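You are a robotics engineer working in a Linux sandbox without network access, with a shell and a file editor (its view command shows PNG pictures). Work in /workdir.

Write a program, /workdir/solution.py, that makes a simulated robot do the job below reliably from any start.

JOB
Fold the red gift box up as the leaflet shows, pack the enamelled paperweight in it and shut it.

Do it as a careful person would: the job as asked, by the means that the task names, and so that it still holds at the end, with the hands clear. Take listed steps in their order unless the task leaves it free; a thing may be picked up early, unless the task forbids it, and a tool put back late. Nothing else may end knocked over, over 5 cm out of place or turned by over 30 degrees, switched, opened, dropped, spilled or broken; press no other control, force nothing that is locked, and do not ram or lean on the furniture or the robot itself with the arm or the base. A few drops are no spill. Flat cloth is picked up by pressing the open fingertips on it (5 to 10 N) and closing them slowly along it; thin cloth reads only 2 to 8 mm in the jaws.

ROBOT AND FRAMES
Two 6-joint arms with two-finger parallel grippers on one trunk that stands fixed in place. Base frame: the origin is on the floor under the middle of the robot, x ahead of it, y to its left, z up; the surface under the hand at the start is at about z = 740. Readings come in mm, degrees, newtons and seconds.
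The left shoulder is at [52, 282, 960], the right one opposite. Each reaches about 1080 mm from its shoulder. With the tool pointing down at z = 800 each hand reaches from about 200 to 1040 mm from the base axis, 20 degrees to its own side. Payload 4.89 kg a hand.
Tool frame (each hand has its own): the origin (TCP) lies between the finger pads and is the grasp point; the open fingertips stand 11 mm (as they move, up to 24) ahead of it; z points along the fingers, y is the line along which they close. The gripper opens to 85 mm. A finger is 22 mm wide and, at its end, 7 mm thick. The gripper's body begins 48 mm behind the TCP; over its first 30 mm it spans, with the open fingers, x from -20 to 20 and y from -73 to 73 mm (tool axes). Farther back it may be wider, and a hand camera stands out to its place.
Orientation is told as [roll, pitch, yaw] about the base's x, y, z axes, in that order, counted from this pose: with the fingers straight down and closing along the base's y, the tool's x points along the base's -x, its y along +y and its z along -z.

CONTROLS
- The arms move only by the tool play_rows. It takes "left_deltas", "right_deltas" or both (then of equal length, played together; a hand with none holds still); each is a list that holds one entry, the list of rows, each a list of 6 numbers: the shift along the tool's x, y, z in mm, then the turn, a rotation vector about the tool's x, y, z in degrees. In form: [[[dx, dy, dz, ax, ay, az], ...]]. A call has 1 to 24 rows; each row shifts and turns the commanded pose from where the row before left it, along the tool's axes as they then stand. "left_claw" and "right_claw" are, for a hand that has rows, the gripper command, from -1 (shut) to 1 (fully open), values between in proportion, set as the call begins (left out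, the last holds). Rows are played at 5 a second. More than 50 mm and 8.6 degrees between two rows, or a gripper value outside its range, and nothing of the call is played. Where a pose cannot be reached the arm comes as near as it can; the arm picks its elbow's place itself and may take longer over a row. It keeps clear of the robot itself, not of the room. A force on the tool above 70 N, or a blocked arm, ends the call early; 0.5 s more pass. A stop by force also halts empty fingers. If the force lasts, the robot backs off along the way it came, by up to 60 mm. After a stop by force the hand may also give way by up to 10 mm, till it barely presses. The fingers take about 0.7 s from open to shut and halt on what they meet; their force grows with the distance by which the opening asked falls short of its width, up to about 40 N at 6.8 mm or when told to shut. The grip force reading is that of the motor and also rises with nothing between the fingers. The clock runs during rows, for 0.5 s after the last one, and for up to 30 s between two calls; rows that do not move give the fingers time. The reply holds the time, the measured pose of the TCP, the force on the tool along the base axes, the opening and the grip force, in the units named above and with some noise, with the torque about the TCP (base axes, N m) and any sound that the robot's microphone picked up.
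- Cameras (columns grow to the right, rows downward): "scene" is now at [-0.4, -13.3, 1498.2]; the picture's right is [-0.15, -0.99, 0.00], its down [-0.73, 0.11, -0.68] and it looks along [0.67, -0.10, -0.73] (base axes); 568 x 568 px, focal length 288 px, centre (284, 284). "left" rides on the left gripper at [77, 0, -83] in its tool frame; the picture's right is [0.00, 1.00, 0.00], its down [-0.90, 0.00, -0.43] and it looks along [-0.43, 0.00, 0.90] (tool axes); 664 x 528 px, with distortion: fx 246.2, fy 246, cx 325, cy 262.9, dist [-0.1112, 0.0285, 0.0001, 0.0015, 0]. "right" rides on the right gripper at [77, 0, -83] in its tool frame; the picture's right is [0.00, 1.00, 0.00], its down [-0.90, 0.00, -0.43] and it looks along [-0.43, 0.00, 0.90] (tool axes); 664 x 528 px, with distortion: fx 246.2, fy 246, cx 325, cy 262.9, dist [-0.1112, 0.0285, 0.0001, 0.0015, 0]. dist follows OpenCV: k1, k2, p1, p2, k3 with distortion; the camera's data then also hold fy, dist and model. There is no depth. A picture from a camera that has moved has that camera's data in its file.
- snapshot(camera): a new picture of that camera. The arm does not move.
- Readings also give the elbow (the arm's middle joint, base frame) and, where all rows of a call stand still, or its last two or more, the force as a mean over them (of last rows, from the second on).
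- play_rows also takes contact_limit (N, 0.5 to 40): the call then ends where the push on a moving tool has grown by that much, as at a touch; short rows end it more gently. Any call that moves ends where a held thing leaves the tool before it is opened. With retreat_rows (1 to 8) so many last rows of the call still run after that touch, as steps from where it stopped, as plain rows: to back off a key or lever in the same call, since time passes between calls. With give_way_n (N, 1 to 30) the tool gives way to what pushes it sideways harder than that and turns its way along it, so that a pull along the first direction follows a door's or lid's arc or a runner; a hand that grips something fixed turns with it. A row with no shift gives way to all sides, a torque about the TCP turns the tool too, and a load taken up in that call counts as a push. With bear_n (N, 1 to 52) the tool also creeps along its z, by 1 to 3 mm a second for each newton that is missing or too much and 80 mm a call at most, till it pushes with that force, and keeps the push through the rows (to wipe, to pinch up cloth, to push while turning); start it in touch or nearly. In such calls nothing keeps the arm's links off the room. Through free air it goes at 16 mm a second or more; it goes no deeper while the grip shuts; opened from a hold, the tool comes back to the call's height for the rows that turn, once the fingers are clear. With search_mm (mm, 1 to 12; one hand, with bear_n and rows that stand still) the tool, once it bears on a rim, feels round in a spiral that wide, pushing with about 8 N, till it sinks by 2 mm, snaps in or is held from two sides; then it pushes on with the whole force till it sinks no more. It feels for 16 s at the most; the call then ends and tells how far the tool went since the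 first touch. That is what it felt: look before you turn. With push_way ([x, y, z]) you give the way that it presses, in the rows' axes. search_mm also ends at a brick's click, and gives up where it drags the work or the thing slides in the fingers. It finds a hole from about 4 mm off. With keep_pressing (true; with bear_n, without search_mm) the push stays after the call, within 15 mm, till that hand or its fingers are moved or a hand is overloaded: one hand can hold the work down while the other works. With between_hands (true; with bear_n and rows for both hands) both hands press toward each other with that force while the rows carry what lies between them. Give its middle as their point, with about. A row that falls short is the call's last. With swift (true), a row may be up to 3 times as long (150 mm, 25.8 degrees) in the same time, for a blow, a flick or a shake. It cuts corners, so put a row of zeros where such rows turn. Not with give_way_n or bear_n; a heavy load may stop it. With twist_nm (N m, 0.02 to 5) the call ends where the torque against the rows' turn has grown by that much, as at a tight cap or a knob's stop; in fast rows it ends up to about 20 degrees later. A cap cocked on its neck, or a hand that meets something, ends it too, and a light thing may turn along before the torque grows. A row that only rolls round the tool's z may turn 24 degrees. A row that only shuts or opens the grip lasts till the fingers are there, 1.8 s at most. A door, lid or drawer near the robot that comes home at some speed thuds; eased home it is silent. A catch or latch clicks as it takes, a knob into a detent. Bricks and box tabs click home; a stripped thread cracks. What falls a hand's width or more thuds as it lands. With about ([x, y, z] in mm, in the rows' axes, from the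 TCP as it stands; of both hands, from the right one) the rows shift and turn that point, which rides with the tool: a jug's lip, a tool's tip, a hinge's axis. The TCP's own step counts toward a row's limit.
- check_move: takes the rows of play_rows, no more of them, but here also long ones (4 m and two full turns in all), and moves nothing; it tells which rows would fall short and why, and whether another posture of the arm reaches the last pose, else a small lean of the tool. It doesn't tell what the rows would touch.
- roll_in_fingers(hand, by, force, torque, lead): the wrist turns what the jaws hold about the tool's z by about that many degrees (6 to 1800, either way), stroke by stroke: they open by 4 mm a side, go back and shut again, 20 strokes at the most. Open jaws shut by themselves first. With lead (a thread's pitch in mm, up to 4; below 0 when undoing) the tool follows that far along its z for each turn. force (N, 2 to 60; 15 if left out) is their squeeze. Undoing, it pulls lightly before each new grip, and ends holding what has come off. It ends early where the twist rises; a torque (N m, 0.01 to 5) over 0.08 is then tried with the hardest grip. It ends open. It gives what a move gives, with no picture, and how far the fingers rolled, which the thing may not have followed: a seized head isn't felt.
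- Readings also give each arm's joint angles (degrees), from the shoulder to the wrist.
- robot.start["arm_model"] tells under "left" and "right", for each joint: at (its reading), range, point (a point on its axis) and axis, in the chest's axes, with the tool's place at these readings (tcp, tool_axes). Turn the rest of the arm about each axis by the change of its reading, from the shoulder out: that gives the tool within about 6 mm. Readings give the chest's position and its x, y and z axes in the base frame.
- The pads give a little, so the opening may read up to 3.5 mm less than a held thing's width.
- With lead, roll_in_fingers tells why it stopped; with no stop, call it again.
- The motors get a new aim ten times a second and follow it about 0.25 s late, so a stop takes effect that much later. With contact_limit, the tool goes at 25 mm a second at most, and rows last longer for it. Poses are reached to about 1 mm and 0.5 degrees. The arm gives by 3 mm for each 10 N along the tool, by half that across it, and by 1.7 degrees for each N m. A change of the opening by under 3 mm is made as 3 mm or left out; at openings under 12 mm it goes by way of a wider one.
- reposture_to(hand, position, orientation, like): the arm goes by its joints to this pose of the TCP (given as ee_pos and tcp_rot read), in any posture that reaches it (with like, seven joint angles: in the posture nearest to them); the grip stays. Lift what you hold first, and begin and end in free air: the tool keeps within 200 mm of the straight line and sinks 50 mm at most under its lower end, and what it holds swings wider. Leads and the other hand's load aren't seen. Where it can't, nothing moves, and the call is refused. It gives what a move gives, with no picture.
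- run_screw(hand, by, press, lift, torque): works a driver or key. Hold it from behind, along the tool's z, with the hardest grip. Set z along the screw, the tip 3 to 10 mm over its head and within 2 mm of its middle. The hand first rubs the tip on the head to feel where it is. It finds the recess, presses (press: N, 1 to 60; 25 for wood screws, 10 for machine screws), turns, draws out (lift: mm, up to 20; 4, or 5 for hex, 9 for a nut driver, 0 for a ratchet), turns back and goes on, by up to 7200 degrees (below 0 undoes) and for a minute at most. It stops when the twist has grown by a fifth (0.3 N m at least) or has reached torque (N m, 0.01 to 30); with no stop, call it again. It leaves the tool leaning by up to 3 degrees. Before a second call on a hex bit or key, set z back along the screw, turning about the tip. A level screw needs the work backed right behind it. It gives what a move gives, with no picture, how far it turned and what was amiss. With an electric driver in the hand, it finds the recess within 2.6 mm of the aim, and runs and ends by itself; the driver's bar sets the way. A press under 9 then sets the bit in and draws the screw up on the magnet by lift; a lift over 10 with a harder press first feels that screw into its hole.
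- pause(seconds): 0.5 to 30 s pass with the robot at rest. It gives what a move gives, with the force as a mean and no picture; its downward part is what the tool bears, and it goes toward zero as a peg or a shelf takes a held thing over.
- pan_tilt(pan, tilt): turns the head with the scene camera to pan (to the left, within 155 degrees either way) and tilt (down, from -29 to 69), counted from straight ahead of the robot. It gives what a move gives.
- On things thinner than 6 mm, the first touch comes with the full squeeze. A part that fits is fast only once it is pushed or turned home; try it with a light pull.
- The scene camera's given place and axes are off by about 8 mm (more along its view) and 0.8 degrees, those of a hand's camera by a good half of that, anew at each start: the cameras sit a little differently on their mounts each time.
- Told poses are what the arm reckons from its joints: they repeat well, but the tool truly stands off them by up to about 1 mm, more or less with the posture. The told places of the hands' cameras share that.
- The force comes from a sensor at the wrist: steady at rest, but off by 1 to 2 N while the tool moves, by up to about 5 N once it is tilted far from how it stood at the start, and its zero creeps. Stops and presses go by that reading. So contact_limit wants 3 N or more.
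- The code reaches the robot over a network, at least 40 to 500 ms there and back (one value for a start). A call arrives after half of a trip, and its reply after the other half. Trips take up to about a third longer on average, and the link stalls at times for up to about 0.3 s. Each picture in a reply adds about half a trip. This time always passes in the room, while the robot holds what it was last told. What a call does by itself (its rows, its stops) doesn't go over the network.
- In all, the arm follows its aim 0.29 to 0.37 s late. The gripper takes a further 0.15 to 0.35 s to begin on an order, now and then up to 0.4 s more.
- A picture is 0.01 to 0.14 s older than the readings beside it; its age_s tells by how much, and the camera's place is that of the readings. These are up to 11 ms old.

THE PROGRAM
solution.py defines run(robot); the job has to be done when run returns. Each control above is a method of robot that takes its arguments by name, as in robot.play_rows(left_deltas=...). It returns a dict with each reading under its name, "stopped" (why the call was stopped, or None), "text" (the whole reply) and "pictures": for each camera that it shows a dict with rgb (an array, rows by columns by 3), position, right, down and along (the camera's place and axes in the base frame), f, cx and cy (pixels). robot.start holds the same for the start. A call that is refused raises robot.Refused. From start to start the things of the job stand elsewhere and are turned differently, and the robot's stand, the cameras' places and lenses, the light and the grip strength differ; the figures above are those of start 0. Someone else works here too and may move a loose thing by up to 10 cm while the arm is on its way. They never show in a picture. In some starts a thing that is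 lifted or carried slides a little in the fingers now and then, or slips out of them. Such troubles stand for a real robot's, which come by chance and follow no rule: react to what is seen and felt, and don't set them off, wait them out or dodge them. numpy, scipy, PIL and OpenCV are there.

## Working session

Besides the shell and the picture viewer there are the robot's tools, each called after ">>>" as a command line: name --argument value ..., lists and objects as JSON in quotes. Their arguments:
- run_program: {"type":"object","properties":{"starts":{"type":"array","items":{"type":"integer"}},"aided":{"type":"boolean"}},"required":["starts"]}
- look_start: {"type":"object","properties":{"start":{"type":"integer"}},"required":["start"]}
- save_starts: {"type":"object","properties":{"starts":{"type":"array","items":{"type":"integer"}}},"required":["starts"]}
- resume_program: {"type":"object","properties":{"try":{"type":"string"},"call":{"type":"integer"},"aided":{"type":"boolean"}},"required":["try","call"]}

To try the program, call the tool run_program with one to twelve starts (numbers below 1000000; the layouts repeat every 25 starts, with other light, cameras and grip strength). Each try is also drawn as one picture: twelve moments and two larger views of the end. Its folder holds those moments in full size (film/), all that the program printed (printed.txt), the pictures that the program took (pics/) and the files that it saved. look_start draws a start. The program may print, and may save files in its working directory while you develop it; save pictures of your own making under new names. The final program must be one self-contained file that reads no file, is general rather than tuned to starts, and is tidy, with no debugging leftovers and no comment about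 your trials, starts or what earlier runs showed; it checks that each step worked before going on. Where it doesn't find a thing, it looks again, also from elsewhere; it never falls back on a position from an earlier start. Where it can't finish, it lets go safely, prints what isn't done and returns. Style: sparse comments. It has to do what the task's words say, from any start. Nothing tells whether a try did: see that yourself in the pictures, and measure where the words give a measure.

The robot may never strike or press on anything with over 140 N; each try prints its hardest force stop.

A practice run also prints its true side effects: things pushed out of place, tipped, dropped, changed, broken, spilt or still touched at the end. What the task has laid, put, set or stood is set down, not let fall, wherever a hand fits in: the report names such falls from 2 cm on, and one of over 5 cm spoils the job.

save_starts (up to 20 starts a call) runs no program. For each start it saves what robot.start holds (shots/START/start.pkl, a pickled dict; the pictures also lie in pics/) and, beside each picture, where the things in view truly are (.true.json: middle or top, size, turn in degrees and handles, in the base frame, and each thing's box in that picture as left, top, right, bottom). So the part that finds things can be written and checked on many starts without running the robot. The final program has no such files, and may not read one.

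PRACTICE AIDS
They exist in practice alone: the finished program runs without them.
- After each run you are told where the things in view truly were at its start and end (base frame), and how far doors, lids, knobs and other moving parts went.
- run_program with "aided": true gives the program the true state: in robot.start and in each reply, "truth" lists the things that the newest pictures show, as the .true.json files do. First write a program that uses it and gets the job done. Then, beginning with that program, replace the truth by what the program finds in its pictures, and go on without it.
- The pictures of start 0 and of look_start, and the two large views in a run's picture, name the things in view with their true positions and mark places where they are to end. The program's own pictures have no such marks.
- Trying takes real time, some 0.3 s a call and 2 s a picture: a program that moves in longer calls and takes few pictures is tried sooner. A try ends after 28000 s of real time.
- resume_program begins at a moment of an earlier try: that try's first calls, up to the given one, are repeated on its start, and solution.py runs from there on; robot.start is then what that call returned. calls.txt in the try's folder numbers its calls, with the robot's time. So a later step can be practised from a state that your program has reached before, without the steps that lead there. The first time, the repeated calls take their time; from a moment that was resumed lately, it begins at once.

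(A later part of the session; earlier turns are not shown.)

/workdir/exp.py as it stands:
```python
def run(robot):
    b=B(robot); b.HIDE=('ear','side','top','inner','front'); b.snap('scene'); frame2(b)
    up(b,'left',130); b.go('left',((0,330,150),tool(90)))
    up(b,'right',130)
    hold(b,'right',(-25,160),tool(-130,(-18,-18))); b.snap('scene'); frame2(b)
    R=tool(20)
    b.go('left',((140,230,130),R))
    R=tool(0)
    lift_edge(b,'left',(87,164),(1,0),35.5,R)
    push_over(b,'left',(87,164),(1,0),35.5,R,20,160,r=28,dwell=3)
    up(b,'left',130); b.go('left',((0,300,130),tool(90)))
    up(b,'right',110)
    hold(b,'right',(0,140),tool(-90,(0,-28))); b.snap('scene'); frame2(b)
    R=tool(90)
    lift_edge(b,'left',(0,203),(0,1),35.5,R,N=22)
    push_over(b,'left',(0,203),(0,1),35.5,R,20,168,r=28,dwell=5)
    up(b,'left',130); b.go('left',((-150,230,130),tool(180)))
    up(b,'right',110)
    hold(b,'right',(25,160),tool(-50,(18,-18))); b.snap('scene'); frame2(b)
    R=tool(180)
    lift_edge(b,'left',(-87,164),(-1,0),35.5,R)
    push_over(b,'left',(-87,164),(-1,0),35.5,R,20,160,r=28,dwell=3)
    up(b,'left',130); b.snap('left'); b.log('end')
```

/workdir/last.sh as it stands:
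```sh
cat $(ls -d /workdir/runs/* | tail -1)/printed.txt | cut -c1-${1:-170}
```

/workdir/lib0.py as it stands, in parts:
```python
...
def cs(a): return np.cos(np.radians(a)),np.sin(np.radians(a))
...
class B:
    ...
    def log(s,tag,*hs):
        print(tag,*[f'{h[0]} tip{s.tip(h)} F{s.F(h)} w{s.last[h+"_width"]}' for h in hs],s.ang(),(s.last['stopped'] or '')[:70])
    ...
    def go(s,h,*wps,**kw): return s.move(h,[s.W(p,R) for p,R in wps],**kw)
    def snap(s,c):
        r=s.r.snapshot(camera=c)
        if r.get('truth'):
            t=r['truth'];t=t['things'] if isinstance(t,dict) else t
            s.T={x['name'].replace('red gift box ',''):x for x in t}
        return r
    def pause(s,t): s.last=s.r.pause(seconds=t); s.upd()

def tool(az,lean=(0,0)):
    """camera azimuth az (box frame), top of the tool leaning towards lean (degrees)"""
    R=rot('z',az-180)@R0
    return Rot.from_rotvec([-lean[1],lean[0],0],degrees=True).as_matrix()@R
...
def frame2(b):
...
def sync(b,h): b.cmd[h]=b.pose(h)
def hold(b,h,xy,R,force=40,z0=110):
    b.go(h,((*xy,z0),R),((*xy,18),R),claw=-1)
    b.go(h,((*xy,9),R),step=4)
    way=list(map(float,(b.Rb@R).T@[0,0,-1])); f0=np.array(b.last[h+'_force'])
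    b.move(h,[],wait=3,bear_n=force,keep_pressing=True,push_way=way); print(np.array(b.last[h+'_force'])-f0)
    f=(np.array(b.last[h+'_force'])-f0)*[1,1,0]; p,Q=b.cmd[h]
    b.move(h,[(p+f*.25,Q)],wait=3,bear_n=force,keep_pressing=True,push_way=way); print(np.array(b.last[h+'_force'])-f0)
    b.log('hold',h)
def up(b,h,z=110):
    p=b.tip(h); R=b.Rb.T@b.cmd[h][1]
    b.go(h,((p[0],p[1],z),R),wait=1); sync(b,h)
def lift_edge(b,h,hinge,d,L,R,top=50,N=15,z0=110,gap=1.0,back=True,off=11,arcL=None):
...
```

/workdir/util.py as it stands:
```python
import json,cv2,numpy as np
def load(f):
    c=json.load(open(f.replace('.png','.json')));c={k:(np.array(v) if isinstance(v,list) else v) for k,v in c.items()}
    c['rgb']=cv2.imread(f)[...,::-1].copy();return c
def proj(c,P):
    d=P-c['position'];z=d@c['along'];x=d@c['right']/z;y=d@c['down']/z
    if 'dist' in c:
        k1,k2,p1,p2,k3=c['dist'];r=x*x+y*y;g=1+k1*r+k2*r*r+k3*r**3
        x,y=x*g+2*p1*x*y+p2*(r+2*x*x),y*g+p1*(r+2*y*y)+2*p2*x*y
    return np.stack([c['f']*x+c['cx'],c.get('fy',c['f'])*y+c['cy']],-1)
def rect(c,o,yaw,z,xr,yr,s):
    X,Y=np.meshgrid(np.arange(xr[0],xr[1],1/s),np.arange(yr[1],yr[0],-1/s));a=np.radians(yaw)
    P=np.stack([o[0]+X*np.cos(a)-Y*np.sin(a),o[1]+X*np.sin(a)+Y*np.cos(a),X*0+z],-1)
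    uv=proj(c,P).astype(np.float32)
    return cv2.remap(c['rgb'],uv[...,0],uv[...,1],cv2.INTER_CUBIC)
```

>>> resume_program --try "024_start11" --call 118 --aided true

```text
start 11: the program ran to its end; ended at 311 s after 25 calls; force stops 0; side effects: gift lid is still touched; picture: runs/025_start11/film.png
truly, at the start (base frame, mm): red gift box middle [495.0, 101.0, 741.0], turned -11.0 degrees; enamelled paperweight middle [499.0, -238.0, 751.0], turned 11.0 degrees; red gift box inside top [496.0, 102.0, 743.0], turned -11.0 degrees; red gift box right back ear middle [621.0, 156.0, 741.0], turned to 0.0 degrees (shut 90.0, open 0.0); red gift box back wall middle [510.0, 178.0, 741.0], turned to -0.0 degrees (shut 90.0, open 0.0); red gift box right lid wing middle [625.0, 233.0, 741.0], turned to 0.0 degrees (shut 90.0, open 0.0); red gift box right side middle [607.0, 80.0, 741.0], turned to 0.0 degrees (shut 90.0, open 0.0); red gift box lid middle [523.0, 249.0, 741.0], turned to -0.0 degrees (shut 90.0, open 0.0); red gift box lid flap middle [536.0, 317.0, 741.0], turned to 0.0 degrees (shut 90.0, open 0.0); red gift box right front ear middle [592.0, 1.0, 741.0], turned to -0.0 degrees (shut 90.0, open 0.0); red gift box front wall middle [481.0, 24.0, 741.0], turned to -0.0 degrees (shut 90.0, open 0.0); red gift box left back ear middle [399.0, 198.0, 741.0], turned to 0.0 degrees (shut 90.0, open 0.0); red gift box left lid wing middle [423.0, 271.0, 741.0], turned to 0.0 degrees (shut 90.0, open 0.0); red gift box wall top middle [476.0, -1.0, 741.0], turned to -0.0 degrees (shut 90.0, open 0.0); red gift box left side middle [384.0, 122.0, 741.0], turned to 0.0 degrees (shut 90.0, open 0.0); red gift box inner wall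 middle [472.0, -25.0, 741.0], turned to -0.0 degrees (shut 90.0, open 0.0)
truly, at the end (base frame, mm): red gift box middle [500.0, 102.0, 742.0], turned -11.0 degrees; red gift box inside top [500.0, 104.0, 743.0], turned -11.0 degrees; red gift box lid middle [528.0, 250.0, 741.0], turned to 0.1 degrees (shut 90.0, open 0.0); red gift box left lid wing middle [428.0, 272.0, 742.0], turned to 0.5 degrees (shut 90.0, open 0.0); red gift box lid flap middle [541.0, 318.0, 741.0], turned to 0.2 degrees (shut 90.0, open 0.0); red gift box back wall middle [515.0, 179.0, 741.0], turned to -0.1 degrees (shut 90.0, open 0.0); red gift box left back ear middle [444.0, 165.0, 762.0], turned to 94.0 degrees (shut 90.0, open 0.0); red gift box right lid wing middle [629.0, 233.0, 741.0], turned to 0.1 degrees (shut 90.0, open 0.0); red gift box right back ear middle [576.0, 140.0, 763.0], turned to 93.8 degrees (shut 90.0, open 0.0); red gift box left side middle [411.0, 119.0, 763.0], turned to 91.6 degrees (shut 90.0, open 0.0); red gift box right side middle [590.0, 85.0, 763.0], turned to 88.9 degrees (shut 90.0, open 0.0); red gift box inner wall middle [490.0, 53.0, 764.0], turned to 93.2 degrees (shut 90.0, open 0.0); red gift box left front ear middle [427.0, 62.0, 762.0], turned to 89.6 degrees (shut 90.0, open 0.0); red gift box wall top middle [490.0, 49.0, 785.0], turned to 85.8 degrees (shut 90.0, open 0.0); red gift box front wall middle [489.0, 46.0, 763.0], turned to 89.3 degrees (shut 90.0, open 0.0); red gift box right front ear middle [553.0, 37.0, 764.0], turned to 89.5 degrees (shut 90.0, open 0.0)
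truly, parts that move: red gift box right back ear turns from 90 (shut) to 0 (open) degrees: 0 at the start, 0 to 93.9 on the way, 93.8 at the end; red gift box back wall turns from 90 (shut) to 0 (open) degrees: -0 at the start, -0.1 to 0.3 on the way, -0.1 at the end; red gift box right lid wing turns from 90 (shut) to 0 (open) degrees: 0 at the start, 0 to 0.1 on the way, 0.1 at the end; red gift box right side turns from 90 (shut) to 0 (open) degrees: 0 at the start, 0 to 88.9 on the way, 88.9 at the end; red gift box lid turns from 90 (shut) to 0 (open) degrees: -0 at the start, -0 to 0.1 on the way, 0.1 at the end; red gift box lid flap turns from 90 (shut) to 0 (open) degrees: 0 at the start, 0 to 0.2 on the way, 0.2 at the end; red gift box right front ear turns from 90 (shut) to 0 (open) degrees: -0 at the start, -0 to 90.2 on the way, 89.5 at the end; red gift box front wall turns from 90 (shut) to 0 (open) degrees: -0 at the start, -0 to 89.9 on the way, 89.3 at the end
[-3.8 -6.2 29.9]
[-1.4 -3.2 39.7]
hold r tip[-25.9 160.3   7.3] F[-2.2 -2.7 39.7] w0.0  | [500 102 742] -11 t0 
TEXT ['left hand out of reach, approached as far as the arm can: row 1 (row 1: joint 6 at its end (1 is at the shoulder); short by 5.0 mm and 2.0 degrees)']
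TEXT ['left hand out of reach, approached as far as the arm can: row 5 (row 5: joint 6 at its end (1 is at the shoulder); short by 3.0 mm and 1.0 degrees)']
 table l tip[141.5 199.5  99.1] F[-0.  -0.5  0.3] w0.0  | [500 102 742] -11 t0 
  [0.1 z101.1 fz0.2]  [0.0 z100.3 fz-0.1]  [-0.3 z99.5 fz-0.5]  [0.2 z98.9 fz-0.6]  [-0.0 z98.0 fz-0.6]  [0.2 z97.5 fz-0.6]  [0.5 z96.9 fz-0.5]  [0.6 z96.7 fz-0.3]  [0.1 z95.8 fz-0.5]  [0.0 z94.9 fz-0.5]
```

```bash
cd /workdir && python3 - <<'E'
import pickle,numpy as np
for n in (11,3):
    s=pickle.load(open(f'shots/{n}/start.pkl','rb'))
    m=s['arm_model']
    for h in m:
        print(h, s[h+'_joint angles'], s[h+'_ee_pos'],s[h+'_tcp_rot'],s[h+'_elbow'])
        if n==11:
            if isinstance(m[h],dict):
                for k,v in m[h].items(): print('  ',k,v)
            else: print(m[h])
    print(s['chest position'],list(s.keys()))
E
```

```text
left [12.4, 12.2, 0.0, 97.9, 110.1, 90.0, 12.4] [576.5, 169.7, 998.8] [0.0, 0.0, 0.0] [147.1, 394.1, 1375.0]
   at [12.36, 12.24, 0.0, 97.85, 110.1, 89.97, 12.36]
   range [[-170.0, 170.0], [-95.0, 112.0], [0.0, 0.0], [2.0, 164.0], [-66.0, 273.0], [-170.0, 170.0], [-175.0, 175.0]]
   point [[60.0, 420.0, 0.0], [30.5, 285.2, 0.0], [30.5, 285.2, 0.0], [146.5, 393.9, 415.3], [506.1, 315.1, 280.7], [478.9, 191.0, 280.7], [576.6, 169.5, 180.7]]
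   axis [[0.0, 0.0, -1.0], [0.2141, 0.9768, 0.0], [0.0, 0.0, 0.0], [0.2141, 0.9768, 0.0], [-0.2141, -0.9768, 0.0], [0.9768, -0.2141, 0.0001], [0.0, 0.0006, 1.0]]
   slides [False, False, False, False, False, False, False]
   tcp [576.6, 169.5, 38.6]
   tool_axes [[-1.0, 0.0001, 0.0], [0.0001, 1.0, -0.0006], [0.0, -0.0006, -1.0]]
right [2.8, 16.4, 0.0, 94.0, 110.4, 90.0, 2.8] [640.6, -257.6, 989.3] [0.0, 0.0, 0.0] [179.8, -407.1, 1368.0]
   at [2.79, 16.43, 0.0, 93.95, 110.44, 89.98, 2.76]
   range [[-170.0, 170.0], [-95.0, 112.0], [0.0, 0.0], [2.0, 164.0], [-66.0, 273.0], [-170.0, 170.0], [-175.0, 175.0]]
   point [[60.0, -420.0, 0.0], [53.3, -282.2, 0.0], [53.3, -282.2, 0.0], [179.7, -407.2, 407.6], [546.7, -389.3, 271.1], [540.6, -262.4, 271.1], [640.5, -257.5, 171.2]]
   axis [[0.0, 0.0, 1.0], [-0.0487, 0.9988, 0.0], [0.0, 0.0, 0.0], [-0.0487, 0.9988, 0.0], [0.0487, -0.9988, 0.0], [-0.9988, -0.0487, -0.0009], [0.0009, 0.0005, -1.0]]
   slides [False, False, False, False, False, False, False]
   tcp [640.7, -257.4, 29.1]
   tool_axes [[-1.0, -0.0006, -0.0009], [-0.0006, 1.0, 0.0005], [0.0009, 0.0005, -1.0]]
[0.0, 0.1, 960.1] ['stopped', 'text', 'clock', 'left_ee_pos', 'left_tcp_rot', 'left_force', 'left_ft_torque', 'left_width', 'left_gripper_force', 'left_joint angles', 'left_elbow', 'right_ee_pos', 'right_tcp_rot', 'right_force', 'right_ft_torque', 'right_width', 'right_gripper_force', 'right_joint angles', 'right_elbow', 'chest position', 'chest axes', 'head pan, tilt', 'pictures', 'arm_model']
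left [14.8, 7.3, 0.0, 99.0, 106.3, 90.0, 14.9] [538.8, 155.4, 1029.8] [0.0, 0.0, 0.1] [109.8, 399.2, 1381.9]
right [-4.7, 6.5, 0.0, 105.9, 112.3, 90.0, -4.7] [579.7, -327.9, 990.7] [0.0, 0.1, 0.0] [109.1, -417.0, 1382.1]
[-0.0, 0.1, 960.0] ['stopped', 'text', 'clock', 'left_ee_pos', 'left_tcp_rot', 'left_force', 'left_ft_torque', 'left_width', 'left_gripper_force', 'left_joint angles', 'left_elbow', 'right_ee_pos', 'right_tcp_rot', 'right_force', 'right_ft_torque', 'right_width', 'right_gripper_force', 'right_joint angles', 'right_elbow', 'chest position', 'chest axes', 'head pan, tilt', 'pictures', 'arm_model']
```

```bash
cd /workdir && cat > tmp/top.py <<'E'
import sys; sys.path.insert(0,'/workdir')
from util import *
ims=[]
for n in range(25):
    c=load(f'shots/{n}/pics/000_scene.png')
    s=.28
    im=rect(c,(0,0),-90,740,(-650,650),(150,1350),s)[...,::-1].copy()
    P=lambda x,y:(int((-y+650)*s),int((1350-x)*s))
    for x in range(200,1300,200): cv2.line(im,P(x,650),P(x,-650),(255,200,0),1); cv2.putText(im,str(x),P(x,650),0,.35,(255,0,0))
    cv2.line(im,P(150,0),P(1350,0),(255,200,0),1)
    cv2.putText(im,str(n),(300,20),0,.7,(0,0,255),2)
    ims.append(im)
M=np.vstack([np.hstack(ims[i:i+5]) for i in range(0,25,5)]); cv2.imwrite('tmp/m.png',M); print(M.shape)
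E
python3 tmp/top.py
```

```text
(1680, 1820, 3)
```

View /workdir/tmp/m.png

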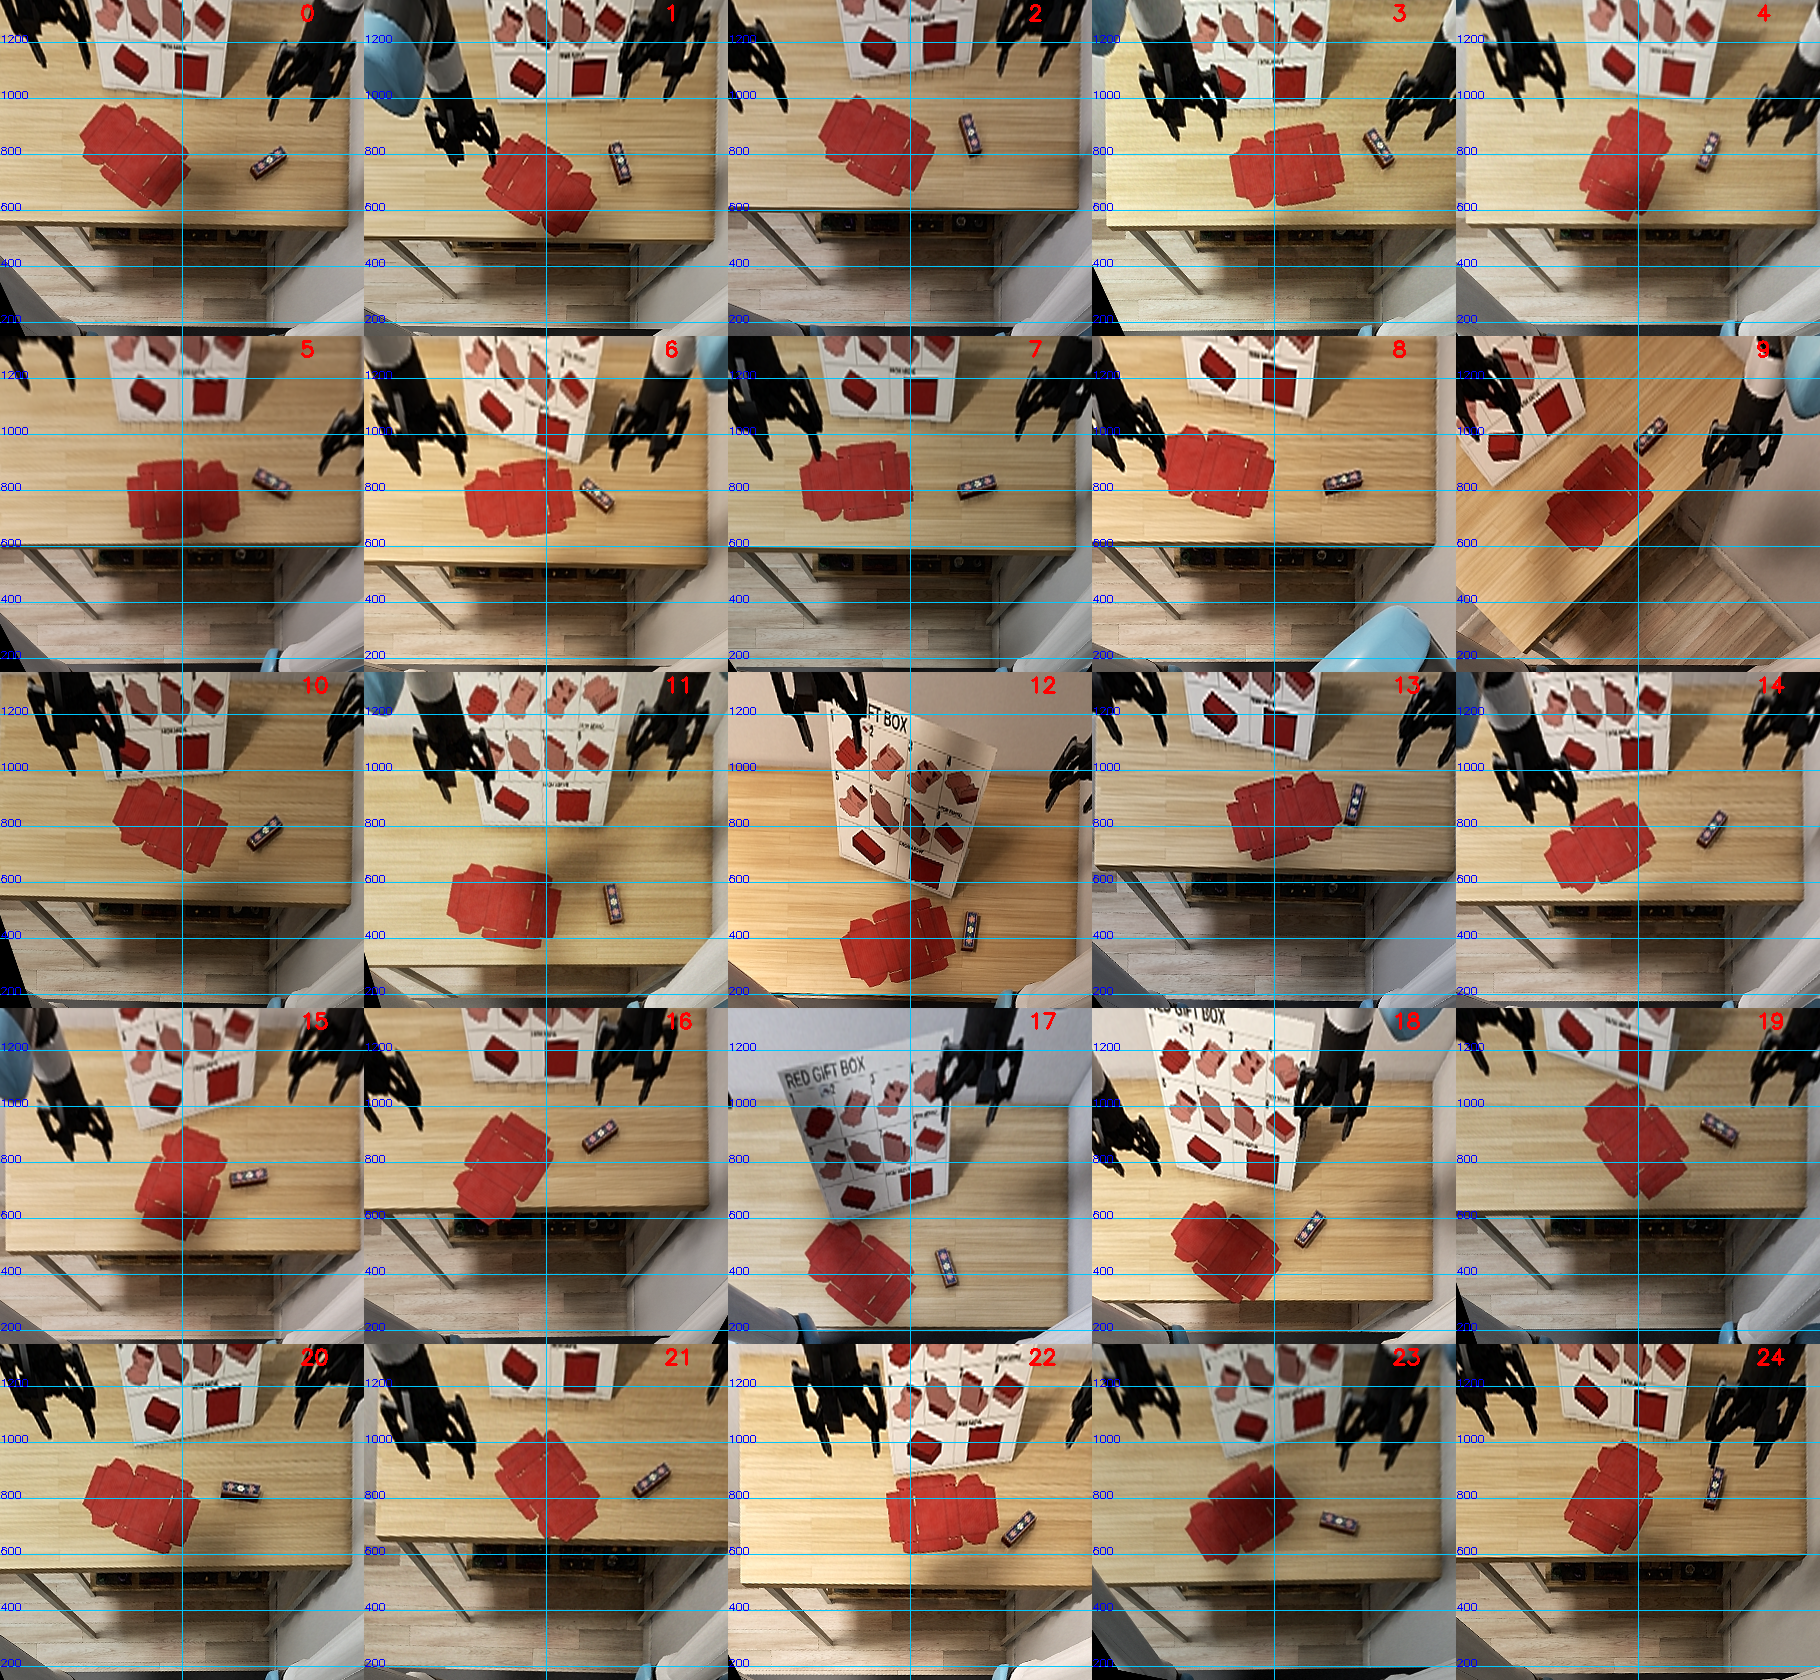

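```bash
cd /workdir && python3 - <<'E'
s=open('exp.py').read()
s=s.replace("hold(b,'right',(-25,160),tool(-130,(-18,-18)))","hold(b,'right',(-35,160),tool(-135,(-22,-22)))").replace("R=tool(20)","R=tool(180)").replace("    R=tool(0)\n","")
open('exp.py','w').write(s)
E
cat lib0.py exp.py > solution.py
```

```text
(no output)
```

>>> resume_program --try "024_start11" --call 118 --aided true

```text
start 11: the program ran to its end; ended at 407 s after 68 calls; force stops 0; side effects: gift lid is still touched; picture: runs/026_start11/film.png
truly, at the start (base frame, mm): red gift box middle [495.0, 101.0, 741.0], turned -11.0 degrees; enamelled paperweight middle [499.0, -238.0, 751.0], turned 11.0 degrees; red gift box inside top [496.0, 102.0, 743.0], turned -11.0 degrees; red gift box right back ear middle [621.0, 156.0, 741.0], turned to 0.0 degrees (shut 90.0, open 0.0); red gift box back wall middle [510.0, 178.0, 741.0], turned to -0.0 degrees (shut 90.0, open 0.0); red gift box right lid wing middle [625.0, 233.0, 741.0], turned to 0.0 degrees (shut 90.0, open 0.0); red gift box right side middle [607.0, 80.0, 741.0], turned to 0.0 degrees (shut 90.0, open 0.0); red gift box lid middle [523.0, 249.0, 741.0], turned to -0.0 degrees (shut 90.0, open 0.0); red gift box lid flap middle [536.0, 317.0, 741.0], turned to 0.0 degrees (shut 90.0, open 0.0); red gift box right front ear middle [592.0, 1.0, 741.0], turned to -0.0 degrees (shut 90.0, open 0.0); red gift box front wall middle [481.0, 24.0, 741.0], turned to -0.0 degrees (shut 90.0, open 0.0); red gift box left back ear middle [399.0, 198.0, 741.0], turned to 0.0 degrees (shut 90.0, open 0.0); red gift box left lid wing middle [423.0, 271.0, 741.0], turned to 0.0 degrees (shut 90.0, open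 0.0); red gift box wall top middle [476.0, -1.0, 741.0], turned to -0.0 degrees (shut 90.0, open 0.0); red gift box left side middle [384.0, 122.0, 741.0], turned to 0.0 degrees (shut 90.0, open 0.0); red gift box inner wall middle [472.0, -25.0, 741.0], turned to -0.0 degrees (shut 90.0, open 0.0)
truly, at the end (base frame, mm): red gift box middle [501.0, 101.0, 742.0], turned -11.0 degrees; enamelled paperweight middle [499.0, -238.0, 751.0], turned 11.0 degrees; red gift box inside top [501.0, 103.0, 743.0], turned -11.0 degrees; red gift box lid middle [529.0, 250.0, 741.0], turned to 0.1 degrees (shut 90.0, open 0.0); red gift box right lid wing middle [615.0, 236.0, 757.0], turned to 91.7 degrees (shut 90.0, open 0.0); red gift box lid flap middle [539.0, 298.0, 758.0], turned to 97.9 degrees (shut 90.0, open 0.0); red gift box back wall middle [516.0, 178.0, 741.0], turned to -0.2 degrees (shut 90.0, open 0.0); red gift box right back ear middle [577.0, 139.0, 763.0], turned to 93.8 degrees (shut 90.0, open 0.0); red gift box left lid wing middle [445.0, 269.0, 757.0], turned to 91.9 degrees (shut 90.0, open 0.0); red gift box left back ear middle [445.0, 164.0, 762.0], turned to 93.9 degrees (shut 90.0, open 0.0); red gift box right side middle [591.0, 84.0, 763.0], turned to 88.9 degrees (shut 90.0, open 0.0); red gift box left side middle [411.0, 119.0, 763.0], turned to 91.6 degrees (shut 90.0, open 0.0); red gift box inner wall middle [491.0, 52.0, 764.0], turned to 93.2 degrees (shut 90.0, open 0.0); red gift box wall top middle [491.0, 49.0, 785.0], turned to 85.8 degrees (shut 90.0, open 0.0); red gift box front wall middle [490.0, 45.0, 763.0], turned to 89.3 degrees (shut 90.0, open 0.0); box leaflet middle [872.0, 4.0, 873.0], turned -91.0 degrees
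truly, parts that move: red gift box right back ear turns from 90 (shut) to 0 (open) degrees: 0 at the start, 0 to 93.9 on the way, 93.8 at the end; red gift box back wall turns from 90 (shut) to 0 (open) degrees: -0 at the start, -0.2 to 0.3 on the way, -0.2 at the end; red gift box right lid wing turns from 90 (shut) to 0 (open) degrees: 0 at the start, 0 to 158.4 on the way, 91.7 at the end; red gift box right side turns from 90 (shut) to 0 (open) degrees: 0 at the start, 0 to 88.9 on the way, 88.9 at the end; red gift box lid turns from 90 (shut) to 0 (open) degrees: -0 at the start, -0 to 0.2 on the way, 0.1 at the end; red gift box lid flap turns from 90 (shut) to 0 (open) degrees: 0 at the start, 0 to 165.9 on the way, 97.9 at the end; red gift box right front ear turns from 90 (shut) to 0 (open) degrees: -0 at the start, -0 to 89.5 on the way, 89.5 at the end; red gift box front wall turns from 90 (shut) to 0 (open) degrees: -0 at the start, -0 to 89.3 on the way, 89.3 at the end
[-4.6 -7.3 31.8]
[-1.8 -3.6 39.3]
hold r tip[-35.8 160.2   8.4] F[-2.4 -2.9 40.5] w0.0  | [500 102 742] -11 t0 
 table l tip[140.  164.2  -0.1] F[-0.8 -0.8  4.5] w0.0  | [500 102 742] -11 t0 
  [-0.4 z1.4 fz-0.4]  [2.0 z0.9 fz-0.1]  [6.8 z1.0 fz-0.1]  [12.0 z1.8 fz-0.2]  [15.0 z1.8 fz-0.1]
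 pre l tip[132.5 163.9   1.7] F[15.3  0.3 -0.1] w0.0 rlw=1 | [500 102 742] -11 t0 
lifted l tip[121.3 164.   26.7] F[10.8  0.2  6.2] w0.0 rlw=48 | [500 102 742] -11 t0 
rel l tip[140.4 164.2   3.7] F[ 0.1 -0.6  0.1] w0.0 rlw=20 | [500 102 742] -11 t0 
over l tip[ 72.2 163.9  12.9] F[1.3 0.3 1.5] w0.0 rlw=158 | [500 102 742] -11 t0 
back l tip[111.1 163.9  27.3] F[-0.4 -0.7 -0.3] w0.0 llw=1 rlw=92 | [500 102 742] -11 t0 
[-6.5 -5.4 32.5]
[-4.7 -2.  41. ]
hold r tip[  1.  140.4   7.7] F[-6.3 -2.3 40.2] w0.0 llw=1 rlw=92 | [500 102 742] -11 t0 
 table l tip[  0.5 255.7  -0.2] F[ 0.4 -2.9  4.3] w0.0 llw=1 rlw=92 | [500 102 742] -11 t0 
  [-0.2 z1.6 fz-0.5]  [1.5 z0.7 fz0.8]  [7.0 z0.7 fz0.9]  [13.2 z1.2 fz0.2]  [18.9 z1.3 fz0.9]  [21.6 z1.3 fz0.5]
 pre l tip[  0.5 248.1   1.1] F[-1.8 20.8  0.5] w0.0 llw=1 lf=1 rlw=92 | [500 101 742] -11 t0 
lifted l tip[  0.6 237.9  25.3] F[-2.  16.6 10. ] w0.0 llw=1 lf=46 rlw=92 | [500 101 742] -11 t0 
rel l tip[  0.  257.    3.9] F[ 0.3 -0.6  0.7] w0.0 llw=1 lf=18 rlw=92 | [500 101 742] -11 t0 
over l tip[  0.7 187.1   9.5] F[0.1 0.2 3.2] w0.0 llw=1 lf=166 rlw=92 | [500 101 742] -11 t0 
back l tip[ -0.1 222.4  27.8] F[ 0.2 -0.6 -0.4] w0.0 llw=1 lf=98 rlw=92 | [500 101 742] -11 t0 
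[-8.2 -6.4 31.6]
[-4.7 -3.  40.4]
hold r tip[ 24.9 160.4   6.9] F[-5.2 -4.7 39.1] w0.0 llw=1 lf=98 rlw=92 | [500 101 742] -11 t0 
 table l tip[-139.7  164.2   -0.1] F[-2.8  0.3  5.1] w0.0 llw=1 lf=98 rlw=92 | [500 101 742] -11 t0 
  [0.0 z0.7 fz-0.1]  [3.5 z0.9 fz0.2]  [9.5 z0.8 fz1.0]  [13.0 z0.5 fz1.5]  [15.0 z0.8 fz0.5]
 pre l tip[-132.6  164.1    0.7] F[-15.5   2.    0.5] w0.0 lf=98 rlw=92 | [500 101 742] -11 t0 
lifted l tip[-121.3  164.1   26.2] F[-11.8  -1.3   6.6] w0.0 llw=48 lf=98 rlw=92 | [501 101 742] -11 t0 
rel l tip[-140.5  164.3    3.4] F[ 0.3 -0.6 -0.9] w0.0 llw=20 lf=98 rlw=92 | [501 101 742] -11 t0 
over l tip[-72.1 164.1  12.9] F[-0.3 -2.   1.9] w0.0 llw=158 lf=98 rlw=92 | [501 101 742] -11 t0 
back l tip[-110.4  164.5   27.4] F[-0.5 -0.8 -0.2] w0.0 llw=92 lf=98 rlw=92 | [501 101 742] -11 t0 
end llw=92 lf=98 rlw=92 | [501 101 742] -11 t0
```

```bash
cd /workdir && tail -2 runs/026_start11/calls.txt; cat > exp.py <<'E'
def run(robot):
    b=B(robot); b.HIDE=('front ear','side','top','inner','front'); b.snap('scene'); frame2(b)
    up(b,'right',110); b.go('left',((-60,260,130),tool(90)))
    hold(b,'right',(0,-5),tool(-90,(0,-25))); b.snap('scene'); frame2(b)
    R=tool(90); h='left'
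    at=lambda y,z:((0,y+11,z),R)
    b.go(h,at(212,100),at(212,12),wait=1); sync(b,h)
    b.go(h,at(210,3.5),at(202,3.5),step=4,wait=1); b.log('pre',h)
    def arc(a,r,dz):
        c,s=cs(a); return at(56.5+r*c,max(3.5,r*s-dz))
    b.go(h,*[arc(a,145.5,-3) for a in (2,5,8,12,16,20)],step=10,wait=1); b.log('lifted',h)
    b.go(h,arc(20,155,0),arc(20,157,20),step=8); b.log('back',h)
    for a in (30,45,60,75,90):
        b.go(h,arc(a,146,18),step=10); b.log(f'arc{a}',h)
    b.go(h,at(45,125),at(35,122),step=10); b.log('more',h); b.pause(20); b.log('more',h)
    b.go(h,at(70,125),at(120,115),at(170,100),step=20); b.log('rel',h)
    b.snap('right')
E
cat lib0.py exp.py > solution.py
```

```text
185 406.9 s play_rows
186 407.2 s snapshot
```

>>> resume_program --try "026_start11" --call 185 --aided true

```text
start 11: the program ran to its end; ended at 465 s after 21 calls; force stops 0; side effects: gift is still touched; picture: runs/027_start11/film.png
truly, at the start (base frame, mm): red gift box middle [495.0, 101.0, 741.0], turned -11.0 degrees; enamelled paperweight middle [499.0, -238.0, 751.0], turned 11.0 degrees; red gift box inside top [496.0, 102.0, 743.0], turned -11.0 degrees; red gift box right back ear middle [621.0, 156.0, 741.0], turned to 0.0 degrees (shut 90.0, open 0.0); red gift box back wall middle [510.0, 178.0, 741.0], turned to -0.0 degrees (shut 90.0, open 0.0); red gift box right lid wing middle [625.0, 233.0, 741.0], turned to 0.0 degrees (shut 90.0, open 0.0); red gift box right side middle [607.0, 80.0, 741.0], turned to 0.0 degrees (shut 90.0, open 0.0); red gift box lid middle [523.0, 249.0, 741.0], turned to -0.0 degrees (shut 90.0, open 0.0); red gift box lid flap middle [536.0, 317.0, 741.0], turned to 0.0 degrees (shut 90.0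, open 0.0); red gift box right front ear middle [592.0, 1.0, 741.0], turned to -0.0 degrees (shut 90.0, open 0.0); red gift box front wall middle [481.0, 24.0, 741.0], turned to -0.0 degrees (shut 90.0, open 0.0); red gift box left back ear middle [399.0, 198.0, 741.0], turned to 0.0 degrees (shut 90.0, open 0.0); red gift box left lid wing middle [423.0, 271.0, 741.0], turned to 0.0 degrees (shut 90.0, open 0.0); red gift box wall top middle [476.0, -1.0, 741.0], turned to -0.0 degrees (shut 90.0, open 0.0); red gift box left side middle [384.0, 122.0, 741.0], turned to 0.0 degrees (shut 90.0, open 0.0); red gift box inner wall middle [472.0, -25.0, 741.0], turned to -0.0 degrees (shut 90.0, open 0.0)
truly, at the end (base frame, mm): red gift box middle [501.0, 101.0, 741.0], turned -11.0 degrees; enamelled paperweight middle [499.0, -238.0, 751.0], turned 11.0 degrees; red gift box inside top [502.0, 103.0, 743.0], turned -11.0 degrees; red gift box inner wall middle [492.0, 53.0, 764.0], turned to 93.2 degrees (shut 90.0, open 0.0); red gift box wall top middle [491.0, 49.0, 785.0], turned to 85.8 degrees (shut 90.0, open 0.0); red gift box front wall middle [491.0, 46.0, 763.0], turned to 89.3 degrees (shut 90.0, open 0.0); red gift box right front ear middle [555.0, 37.0, 763.0], turned to 89.5 degrees (shut 90.0, open 0.0); red gift box left front ear middle [429.0, 61.0, 762.0], turned to 89.6 degrees (shut 90.0, open 0.0); red gift box right side middle [592.0, 84.0, 763.0], turned to 88.9 degrees (shut 90.0, open 0.0); red gift box left side middle [412.0, 119.0, 763.0], turned to 91.5 degrees (shut 90.0, open 0.0); red gift box right back ear middle [577.0, 139.0, 763.0], turned to 93.7 degrees (shut 90.0, open 0.0); red gift box left back ear middle [446.0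, 165.0, 762.0], turned to 93.9 degrees (shut 90.0, open 0.0); red gift box back wall middle [516.0, 178.0, 741.0], turned to 0.1 degrees (shut 90.0, open 0.0); red gift box lid flap middle [539.0, 298.0, 759.0], turned to 97.9 degrees (shut 90.0, open 0.0); red gift box lid middle [530.0, 250.0, 742.0], turned to -0.1 degrees (shut 90.0, open 0.0); red gift box left lid wing middle [445.0, 269.0, 757.0], turned to 91.9 degrees (shut 90.0, open 0.0)
truly, parts that move: red gift box right back ear turns from 90 (shut) to 0 (open) degrees: 0 at the start, 0 to 93.9 on the way, 93.7 at the end; red gift box back wall turns from 90 (shut) to 0 (open) degrees: -0 at the start, -0.2 to 0.3 on the way, 0.1 at the end; red gift box right lid wing turns from 90 (shut) to 0 (open) degrees: 0 at the start, 0 to 158.4 on the way, 91.6 at the end; red gift box right side turns from 90 (shut) to 0 (open) degrees: 0 at the start, 0 to 88.9 on the way, 88.9 at the end; red gift box lid turns from 90 (shut) to 0 (open) degrees: -0 at the start, -0.1 to 0.2 on the way, -0.1 at the end; red gift box lid flap turns from 90 (shut) to 0 (open) degrees: 0 at the start, 0 to 165.9 on the way, 97.9 at the end; red gift box right front ear turns from 90 (shut) to 0 (open) degrees: -0 at the start, -0 to 89.5 on the way, 89.5 at the end; red gift box front wall turns from 90 (shut) to 0 (open) degrees: -0 at the start, -0 to 89.3 on the way, 89.3 at the end
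[-8.4 -4.3 35.2]
[-4.1 -2.9 41.1]
hold r tip[ 0.7 -4.9  7.2] F[-5.3 -3.2 41.1] w0.0 lbe=94 llw=92 lf=98 rbe=94 rlw=92 | [501 101 741] -11 t0 
pre l tip[  0.2 214.7   4. ] F[ 0.7  3.6 -0.3] w0.0 lbe=94 llw=92 lf=98 rbe=94 | [501 101 741] -11 t0 
lifted l tip[ -0.1 203.7  52.9] F[ 0.2 -0.6 -0.8] w0.0 lbe=94 llw=92 lf=98 rbe=94 | [501 101 741] -11 t0 
back l tip[  0.1 214.5  33.7] F[-0.5 -0.7 -0.9] w0.0 lbe=94 llw=92 lf=98 rbe=94 | [501 101 741] -11 t0 
arc30 l tip[ -0.2 193.8  54.5] F[ 0.1 -0.3 -0.6] w0.0 lbe=94 llw=92 lf=98 rbe=94 | [501 101 741] -11 t0 
arc45 l tip[ -0.  170.3  85.3] F[ 0.1 -0.9 -0.8] w0.0 lbe=94 llw=92 lf=98 rbe=94 | [501 101 741] -11 t0 
arc60 l tip[  0.3 139.9 108.6] F[ 0.2 -0.5 -0.5] w0.0 lbe=94 lf=98 rbe=94 rlw=92 | [501 101 741] -11 t0 
arc75 l tip[ -0.2 104.9 123.3] F[-0.3 -0.4 -0.3] w0.0 lbe=94 llw=92 lf=98 rbe=94 | [501 101 741] -11 t0 
arc90 l tip[  0.3  67.3 127.5] F[ 0.2 -0.8 -0.4] w0.0 lbe=94 llw=92 rbe=94 rlw=92 | [501 101 741] -11 t0 
more l tip[ -0.2  45.7 121.3] F[-0.1 -0.2 -0.2] w0.0 lbe=94 llw=92 rbe=94 rlw=92 | [501 101 741] -11 t0 
more l tip[  0.3  45.7 121.8] F[-0.3 -0.2 -0.4] w0.0 lbe=94 llw=92 rbe=94 rlw=92 | [501 101 741] -11 t0 
rel l tip[ -0.3 180.5  99.8] F[-0.1 -0.8 -0.6] w0.0 lbe=94 llw=92 lf=98 rbe=94 | [501 101 741] -11 t0
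```

```bash
cd /workdir && sed -n '190,195p' runs/027_start11/calls.txt; cat > exp.py <<'E'
def run(robot):
    b=B(robot); b.HIDE=('ear','side','top','inner','front'); b.snap('scene'); frame2(b)
    R=tool(90); h='left'
    at=lambda y,z:((0,y+11,z),R)
    def arc(a,r,dz):
        c,s=cs(a); return at(56.5+r*c,max(3.5,r*s-dz))
    lift_edge(b,h,(0,56.5),(0,1),147.5,R,top=56,N=13,back=False)
    b.go(h,arc(56,158,0),arc(40,160,0),arc(22,158,18),step=20); b.log('back',h)
    for a in (26,35,45,60,75,90):
        b.go(h,arc(a,146,18),step=10); b.log(f'arc{a}',h)
    b.go(h,at(45,125),at(35,122),step=10); b.log('more',h); b.pause(20); b.log('more',h)
    b.go(h,at(70,125),at(120,115),at(170,95),step=20); b.log('rel',h)
    up(b,'right',110)
    hold(b,'right',(0,-58),tool(-90,(0,-30)),force=25,z0=110,z=46)
    b.log('held',h)
    for a in (60,75,90): b.go(h,arc(a,146,18),step=10); b.log(f'arc{a}',h)
    for a in (105,120,135,150,158,164,170,175,180,184):
        c,s=cs(a); b.go(h,at(56.5+88*c+1.35*s+3,44.5+88*s-1.35*c),step=8); b.log(f'lid{a}',h)
    b.snap('right')
E
sed -i 's/^def hold(b,h,xy,R,force=40,z0=110):/def hold(b,h,xy,R,force=40,z0=110,z=0):/; s/((\*xy,18),R)/((*xy,18+z),R)/; s/((\*xy,9),R)/((*xy,9+z),R)/' lib0.py; cat lib0.py exp.py > solution.py
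```

```text
190 417.5 s play_rows
191 419.0 s play_rows
192 420.8 s play_rows
193 421.0 s snapshot
194 424.0 s play_rows
195 426.3 s play_rows
```

>>> resume_program --try "027_start11" --call 192 --aided true

```text
start 11: the program ran to its end; ended at 503 s after 39 calls; force stops 0; side effects: gift front is still touched; gift roll is still touched; picture: runs/028_start11/film.png
truly, at the start (base frame, mm): red gift box middle [495.0, 101.0, 741.0], turned -11.0 degrees; enamelled paperweight middle [499.0, -238.0, 751.0], turned 11.0 degrees; red gift box inside top [496.0, 102.0, 743.0], turned -11.0 degrees; red gift box right back ear middle [621.0, 156.0, 741.0], turned to 0.0 degrees (shut 90.0, open 0.0); red gift box back wall middle [510.0, 178.0, 741.0], turned to -0.0 degrees (shut 90.0, open 0.0); red gift box right lid wing middle [625.0, 233.0, 741.0], turned to 0.0 degrees (shut 90.0, open 0.0); red gift box right side middle [607.0, 80.0, 741.0], turned to 0.0 degrees (shut 90.0, open 0.0); red gift box lid middle [523.0, 249.0, 741.0], turned to -0.0 degrees (shut 90.0, open 0.0); red gift box lid flap middle [536.0, 317.0, 741.0], turned to 0.0 degrees (shut 90.0, open 0.0); red gift box right front ear middle [592.0, 1.0, 741.0], turned to -0.0 degrees (shut 90.0, open 0.0); red gift box front wall middle [481.0, 24.0, 741.0], turned to -0.0 degrees (shut 90.0, open 0.0); red gift box left back ear middle [399.0, 198.0, 741.0], turned to 0.0 degrees (shut 90.0, open 0.0); red gift box left lid wing middle [423.0, 271.0, 741.0], turned to 0.0 degrees (shut 90.0, open 0.0); red gift box wall top middle [476.0, -1.0, 741.0], turned to -0.0 degrees (shut 90.0, open 0.0); red gift box left side middle [384.0, 122.0, 741.0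], turned to 0.0 degrees (shut 90.0, open 0.0); red gift box inner wall middle [472.0, -25.0, 741.0], turned to -0.0 degrees (shut 90.0, open 0.0)
truly, at the end (base frame, mm): red gift box middle [502.0, 102.0, 742.0], turned -11.0 degrees; enamelled paperweight middle [499.0, -238.0, 751.0], turned 11.0 degrees; red gift box inside top [502.0, 103.0, 743.0], turned -11.0 degrees; red gift box wall top middle [492.0, 49.0, 785.0], turned to 85.8 degrees (shut 90.0, open 0.0); red gift box front wall middle [491.0, 46.0, 763.0], turned to 89.3 degrees (shut 90.0, open 0.0); red gift box inner wall middle [492.0, 53.0, 764.0], turned to 93.2 degrees (shut 90.0, open 0.0); red gift box left side middle [413.0, 119.0, 763.0], turned to 91.5 degrees (shut 90.0, open 0.0); red gift box right side middle [592.0, 84.0, 763.0], turned to 88.9 degrees (shut 90.0, open 0.0); red gift box left back ear middle [446.0, 165.0, 763.0], turned to 93.8 degrees (shut 90.0, open 0.0); red gift box right back ear middle [578.0, 139.0, 764.0], turned to 93.7 degrees (shut 90.0, open 0.0); red gift box back wall middle [517.0, 178.0, 748.0], turned to 14.0 degrees (shut 90.0, open 0.0); red gift box lid middle [530.0, 245.0, 773.0], turned to 8.0 degrees (shut 90.0, open 0.0); red gift box left lid wing middle [444.0, 258.0, 788.0], turned to 91.8 degrees (shut 90.0, open 0.0); red gift box right lid wing middle [614.0, 225.0, 788.0], turned to 91.6 degrees (shut 90.0, open 0.0); red gift box lid flap middle [537.0, 283.0, 807.0], turned to 98.1 degrees (shut 90.0, open 0.0); box leaflet middle [872.0, 4.0, 873.0], turned -91.0 degrees
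truly, parts that move: red gift box right back ear turns from 90 (shut) to 0 (open) degrees: 0 at the start, 0 to 93.8 on the way, 93.7 at the end; red gift box back wall turns from 90 (shut) to 0 (open) degrees: -0 at the start, -0.2 to 39.1 on the way, 14 at the end; red gift box right lid wing turns from 90 (shut) to 0 (open) degrees: 0 at the start, 0 to 91.7 on the way, 91.6 at the end; red gift box right side turns from 90 (shut) to 0 (open) degrees: 0 at the start, 0 to 88.9 on the way, 88.9 at the end; red gift box lid turns from 90 (shut) to 0 (open) degrees: -0 at the start, -0 to 23.7 on the way, 8 at the end; red gift box lid flap turns from 90 (shut) to 0 (open) degrees: 0 at the start, 0 to 124.7 on the way, 98.1 at the end; red gift box right front ear turns from 90 (shut) to 0 (open) degrees: -0 at the start, -0 to -0 on the way, -0 at the end; red gift box front wall turns from 90 (shut) to 0 (open) degrees: -0 at the start, -0 to 89.4 on the way, 89.3 at the end
=92 lid=9 lf=118 rlw=92 | [501 101 741] -11 t0 
arc45 l tip[ -0.2 171.3  85.5] F[-0.  -0.5 -0.8] w0.0 bw=14 llw=92 lid=8 lf=98 rlw=92 | [501 101 741] -11 t0 
arc60 l tip[  0.2 140.4 108.7] F[-0.1 -0.7 -0.7] w0.0 bw=14 llw=92 lid=8 lf=98 rlw=92 | [501 101 741] -11 t0 
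arc75 l tip[ -0.1 105.4 123. ] F[-0.1 -0.3 -0.8] w0.0 bw=14 llw=92 lid=8 lf=98 rlw=92 | [501 101 741] -11 t0 
arc90 l tip[ -0.5  68.1 127.5] F[-0.  -0.9 -0.5] w0.0 bw=14 llw=92 lid=8 lf=98 rlw=92 | [501 101 741] -11 t0 
more l tip[  0.   45.8 122.2] F[-0.1 -0.7 -1. ] w0.0 bw=14 llw=92 lid=8 lf=98 rlw=92 | [501 101 741] -11 t0 
more l tip[ -0.   46.  122.2] F[-0.  -0.8 -0.7] w0.0 bw=14 llw=92 lid=8 lf=98 rlw=92 | [502 102 741] -11 t0 
rel l tip[  0.  181.1  95.4] F[-0.4 -0.6 -0.3] w0.0 bw=14 llw=92 lid=8 lf=98 rlw=92 | [502 102 741] -11 t0 
[-2.9 -2.4 15.3]
[-1.8 -1.8 24.6]
hold r tip[  0.1 -58.1  44. ] F[-4.  -1.8 24.4] w0.0 bw=14 llw=92 lid=8 lf=98 rlw=92 | [502 101 742] -11 t0 
held l tip[ -0.1 181.5  94.6] F[-0.5 -0.3 -0.5] w0.0 bw=14 llw=92 lid=8 lf=98 rlw=92 | [502 101 742] -11 t0 
arc60 l tip[ -0.3 140.6 108.3] F[-0.6 -0.3 -0.6] w0.0 bw=14 llw=92 lid=8 lf=98 rlw=92 | [502 101 742] -11 t0 
arc75 l tip[  0.2 105.7 122.5] F[-0.  -0.4 -0.4] w0.0 bw=14 llw=92 lid=8 lf=98 rlw=92 | [502 101 742] -11 t0 
arc90 l tip[  0.   68.  127.3] F[-0.1 -0.4 -1.2] w0.0 bw=14 llw=92 lid=8 lf=98 rlw=92 | [502 101 742] -11 t0 
lid105 l tip[  0.7  49.5 129.2] F[ 0.1 -0.3 -0.6] w0.0 bw=14 llw=92 lid=8 lf=98 rlw=92 | [502 101 742] -11 t0 
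lid120 l tip[  0.4  27.8 120.5] F[-0.2 -0.9 -0.7] w0.0 bw=14 llw=92 lid=8 lf=98 rlw=92 | [502 101 742] -11 t0 
lid135 l tip[  0.2  10.3 107.4] F[-0.1 -0.6 -0.7] w0.0 bw=14 llw=92 lid=8 lf=98 rlw=92 | [502 102 742] -11 t0 
lid150 l tip[-0.1 -4.4 89.1] F[-0.1 -0.2 -0.6] w0.0 bw=14 llw=92 lid=8 lf=98 rlw=92 | [502 102 742] -11 t0 
lid158 l tip[ 0.2 -9.9 78.2] F[-0.4 -0.9 -0.6] w0.0 bw=14 llw=92 lid=8 lf=98 rlw=92 | [502 102 742] -11 t0 
lid164 l tip[  0.2 -13.2  69.1] F[-0.3 -0.3 -0.7] w0.0 bw=14 llw=92 lid=8 lf=98 rlw=92 | [502 102 742] -11 t0 
lid170 l tip[  0.5 -15.1  60.2] F[-0.1  0.1 -0.4] w0.0 bw=14 llw=92 lid=8 lf=98 rlw=92 | [502 102 742] -11 t0 
lid175 l tip[ -0.1 -16.4  53.3] F[-0.3  0.6  0.3] w0.0 bw=14 llw=92 lid=8 lf=98 rlw=92 | [502 102 742] -11 t0 
lid180 l tip[ -0.4 -16.4  45.5] F[-0.4  0.9  0.3] w0.0 bw=14 llw=92 lid=8 lf=98 rlw=92 | [502 102 742] -11 t0 
lid184 l tip[  0.1 -16.3  38.8] F[-0.   0.7  0.1] w0.0 bw=14 llw=92 lid=8 lf=98 rlw=92 | [502 102 742] -11 t0
```

```bash
cd /workdir && sh last.sh 140 | head -8; sed -n '193,205p' runs/028_start11/calls.txt | tr '\n' ';'
```

```text
 table l tip[ -0.1 221.2  -0.3] F[-0.5 -1.   3.6] w0.0 llw=92 lf=98 rlw=92 | [501 101 741] -11 t0 
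  [0.2 z0.6 fz-0.8]  [3.1 z1.0 fz-0.5]  [8.9 z1.1 fz-0.5]  [11.0 z0.8 fz-0.2]  [13.5 z1.7 fz-0.8]
 pre l tip[ -0.1 214.3   1.4] F[ 0.  13.  -0.8] w0.0 llw=92 lf=106 rlw=92 | [501 101 741] -11 t0 
lifted l tip[  0.1 148.  119.7] F[1.5 1.6 1.1] w0.0 bw=39 llw=92 lid=24 lf=99 rlw=92 | [501 101 741] -11 t0 
back l tip[ -0.3 214.6  40.9] F[-0.1 -0.6 -0.4] w0.0 bw=10 llw=92 lid=5 lf=98 rlw=92 | [501 101 741] -11 t0 
arc26 l tip[ -0.1 200.2  46.8] F[0.1 2.5 0.3] w0.0 bw=9 llw=92 lid=8 lf=125 rlw=92 | [501 101 741] -11 t0 
arc35 l tip[ -0.1 187.7  65.6] F[-0.5  0.2 -0.5] w0.0 bw=13 llw=92 lid=9 lf=118 rlw=92 | [501 101 741] -11 t0 
arc45 l tip[ -0.2 171.3  85.5] F[-0.  -0.5 -0.8] w0.0 bw=14 llw=92 lid=8 lf=98 rlw=92 | [501 101 741] -11 t0 
193 421.0 s snapshot;194 424.2 s play_rows;195 426.3 s play_rows;196 428.0 s play_rows;197 429.3 s play_rows;198 430.6 s play_rows;199 431.9 s play_rows;200 433.2 s play_rows;201 434.6 s play_rows;202 438.7 s play_rows;203 441.2 s play_rows;204 442.5 s play_rows;205 444.0 s play_rows;
```

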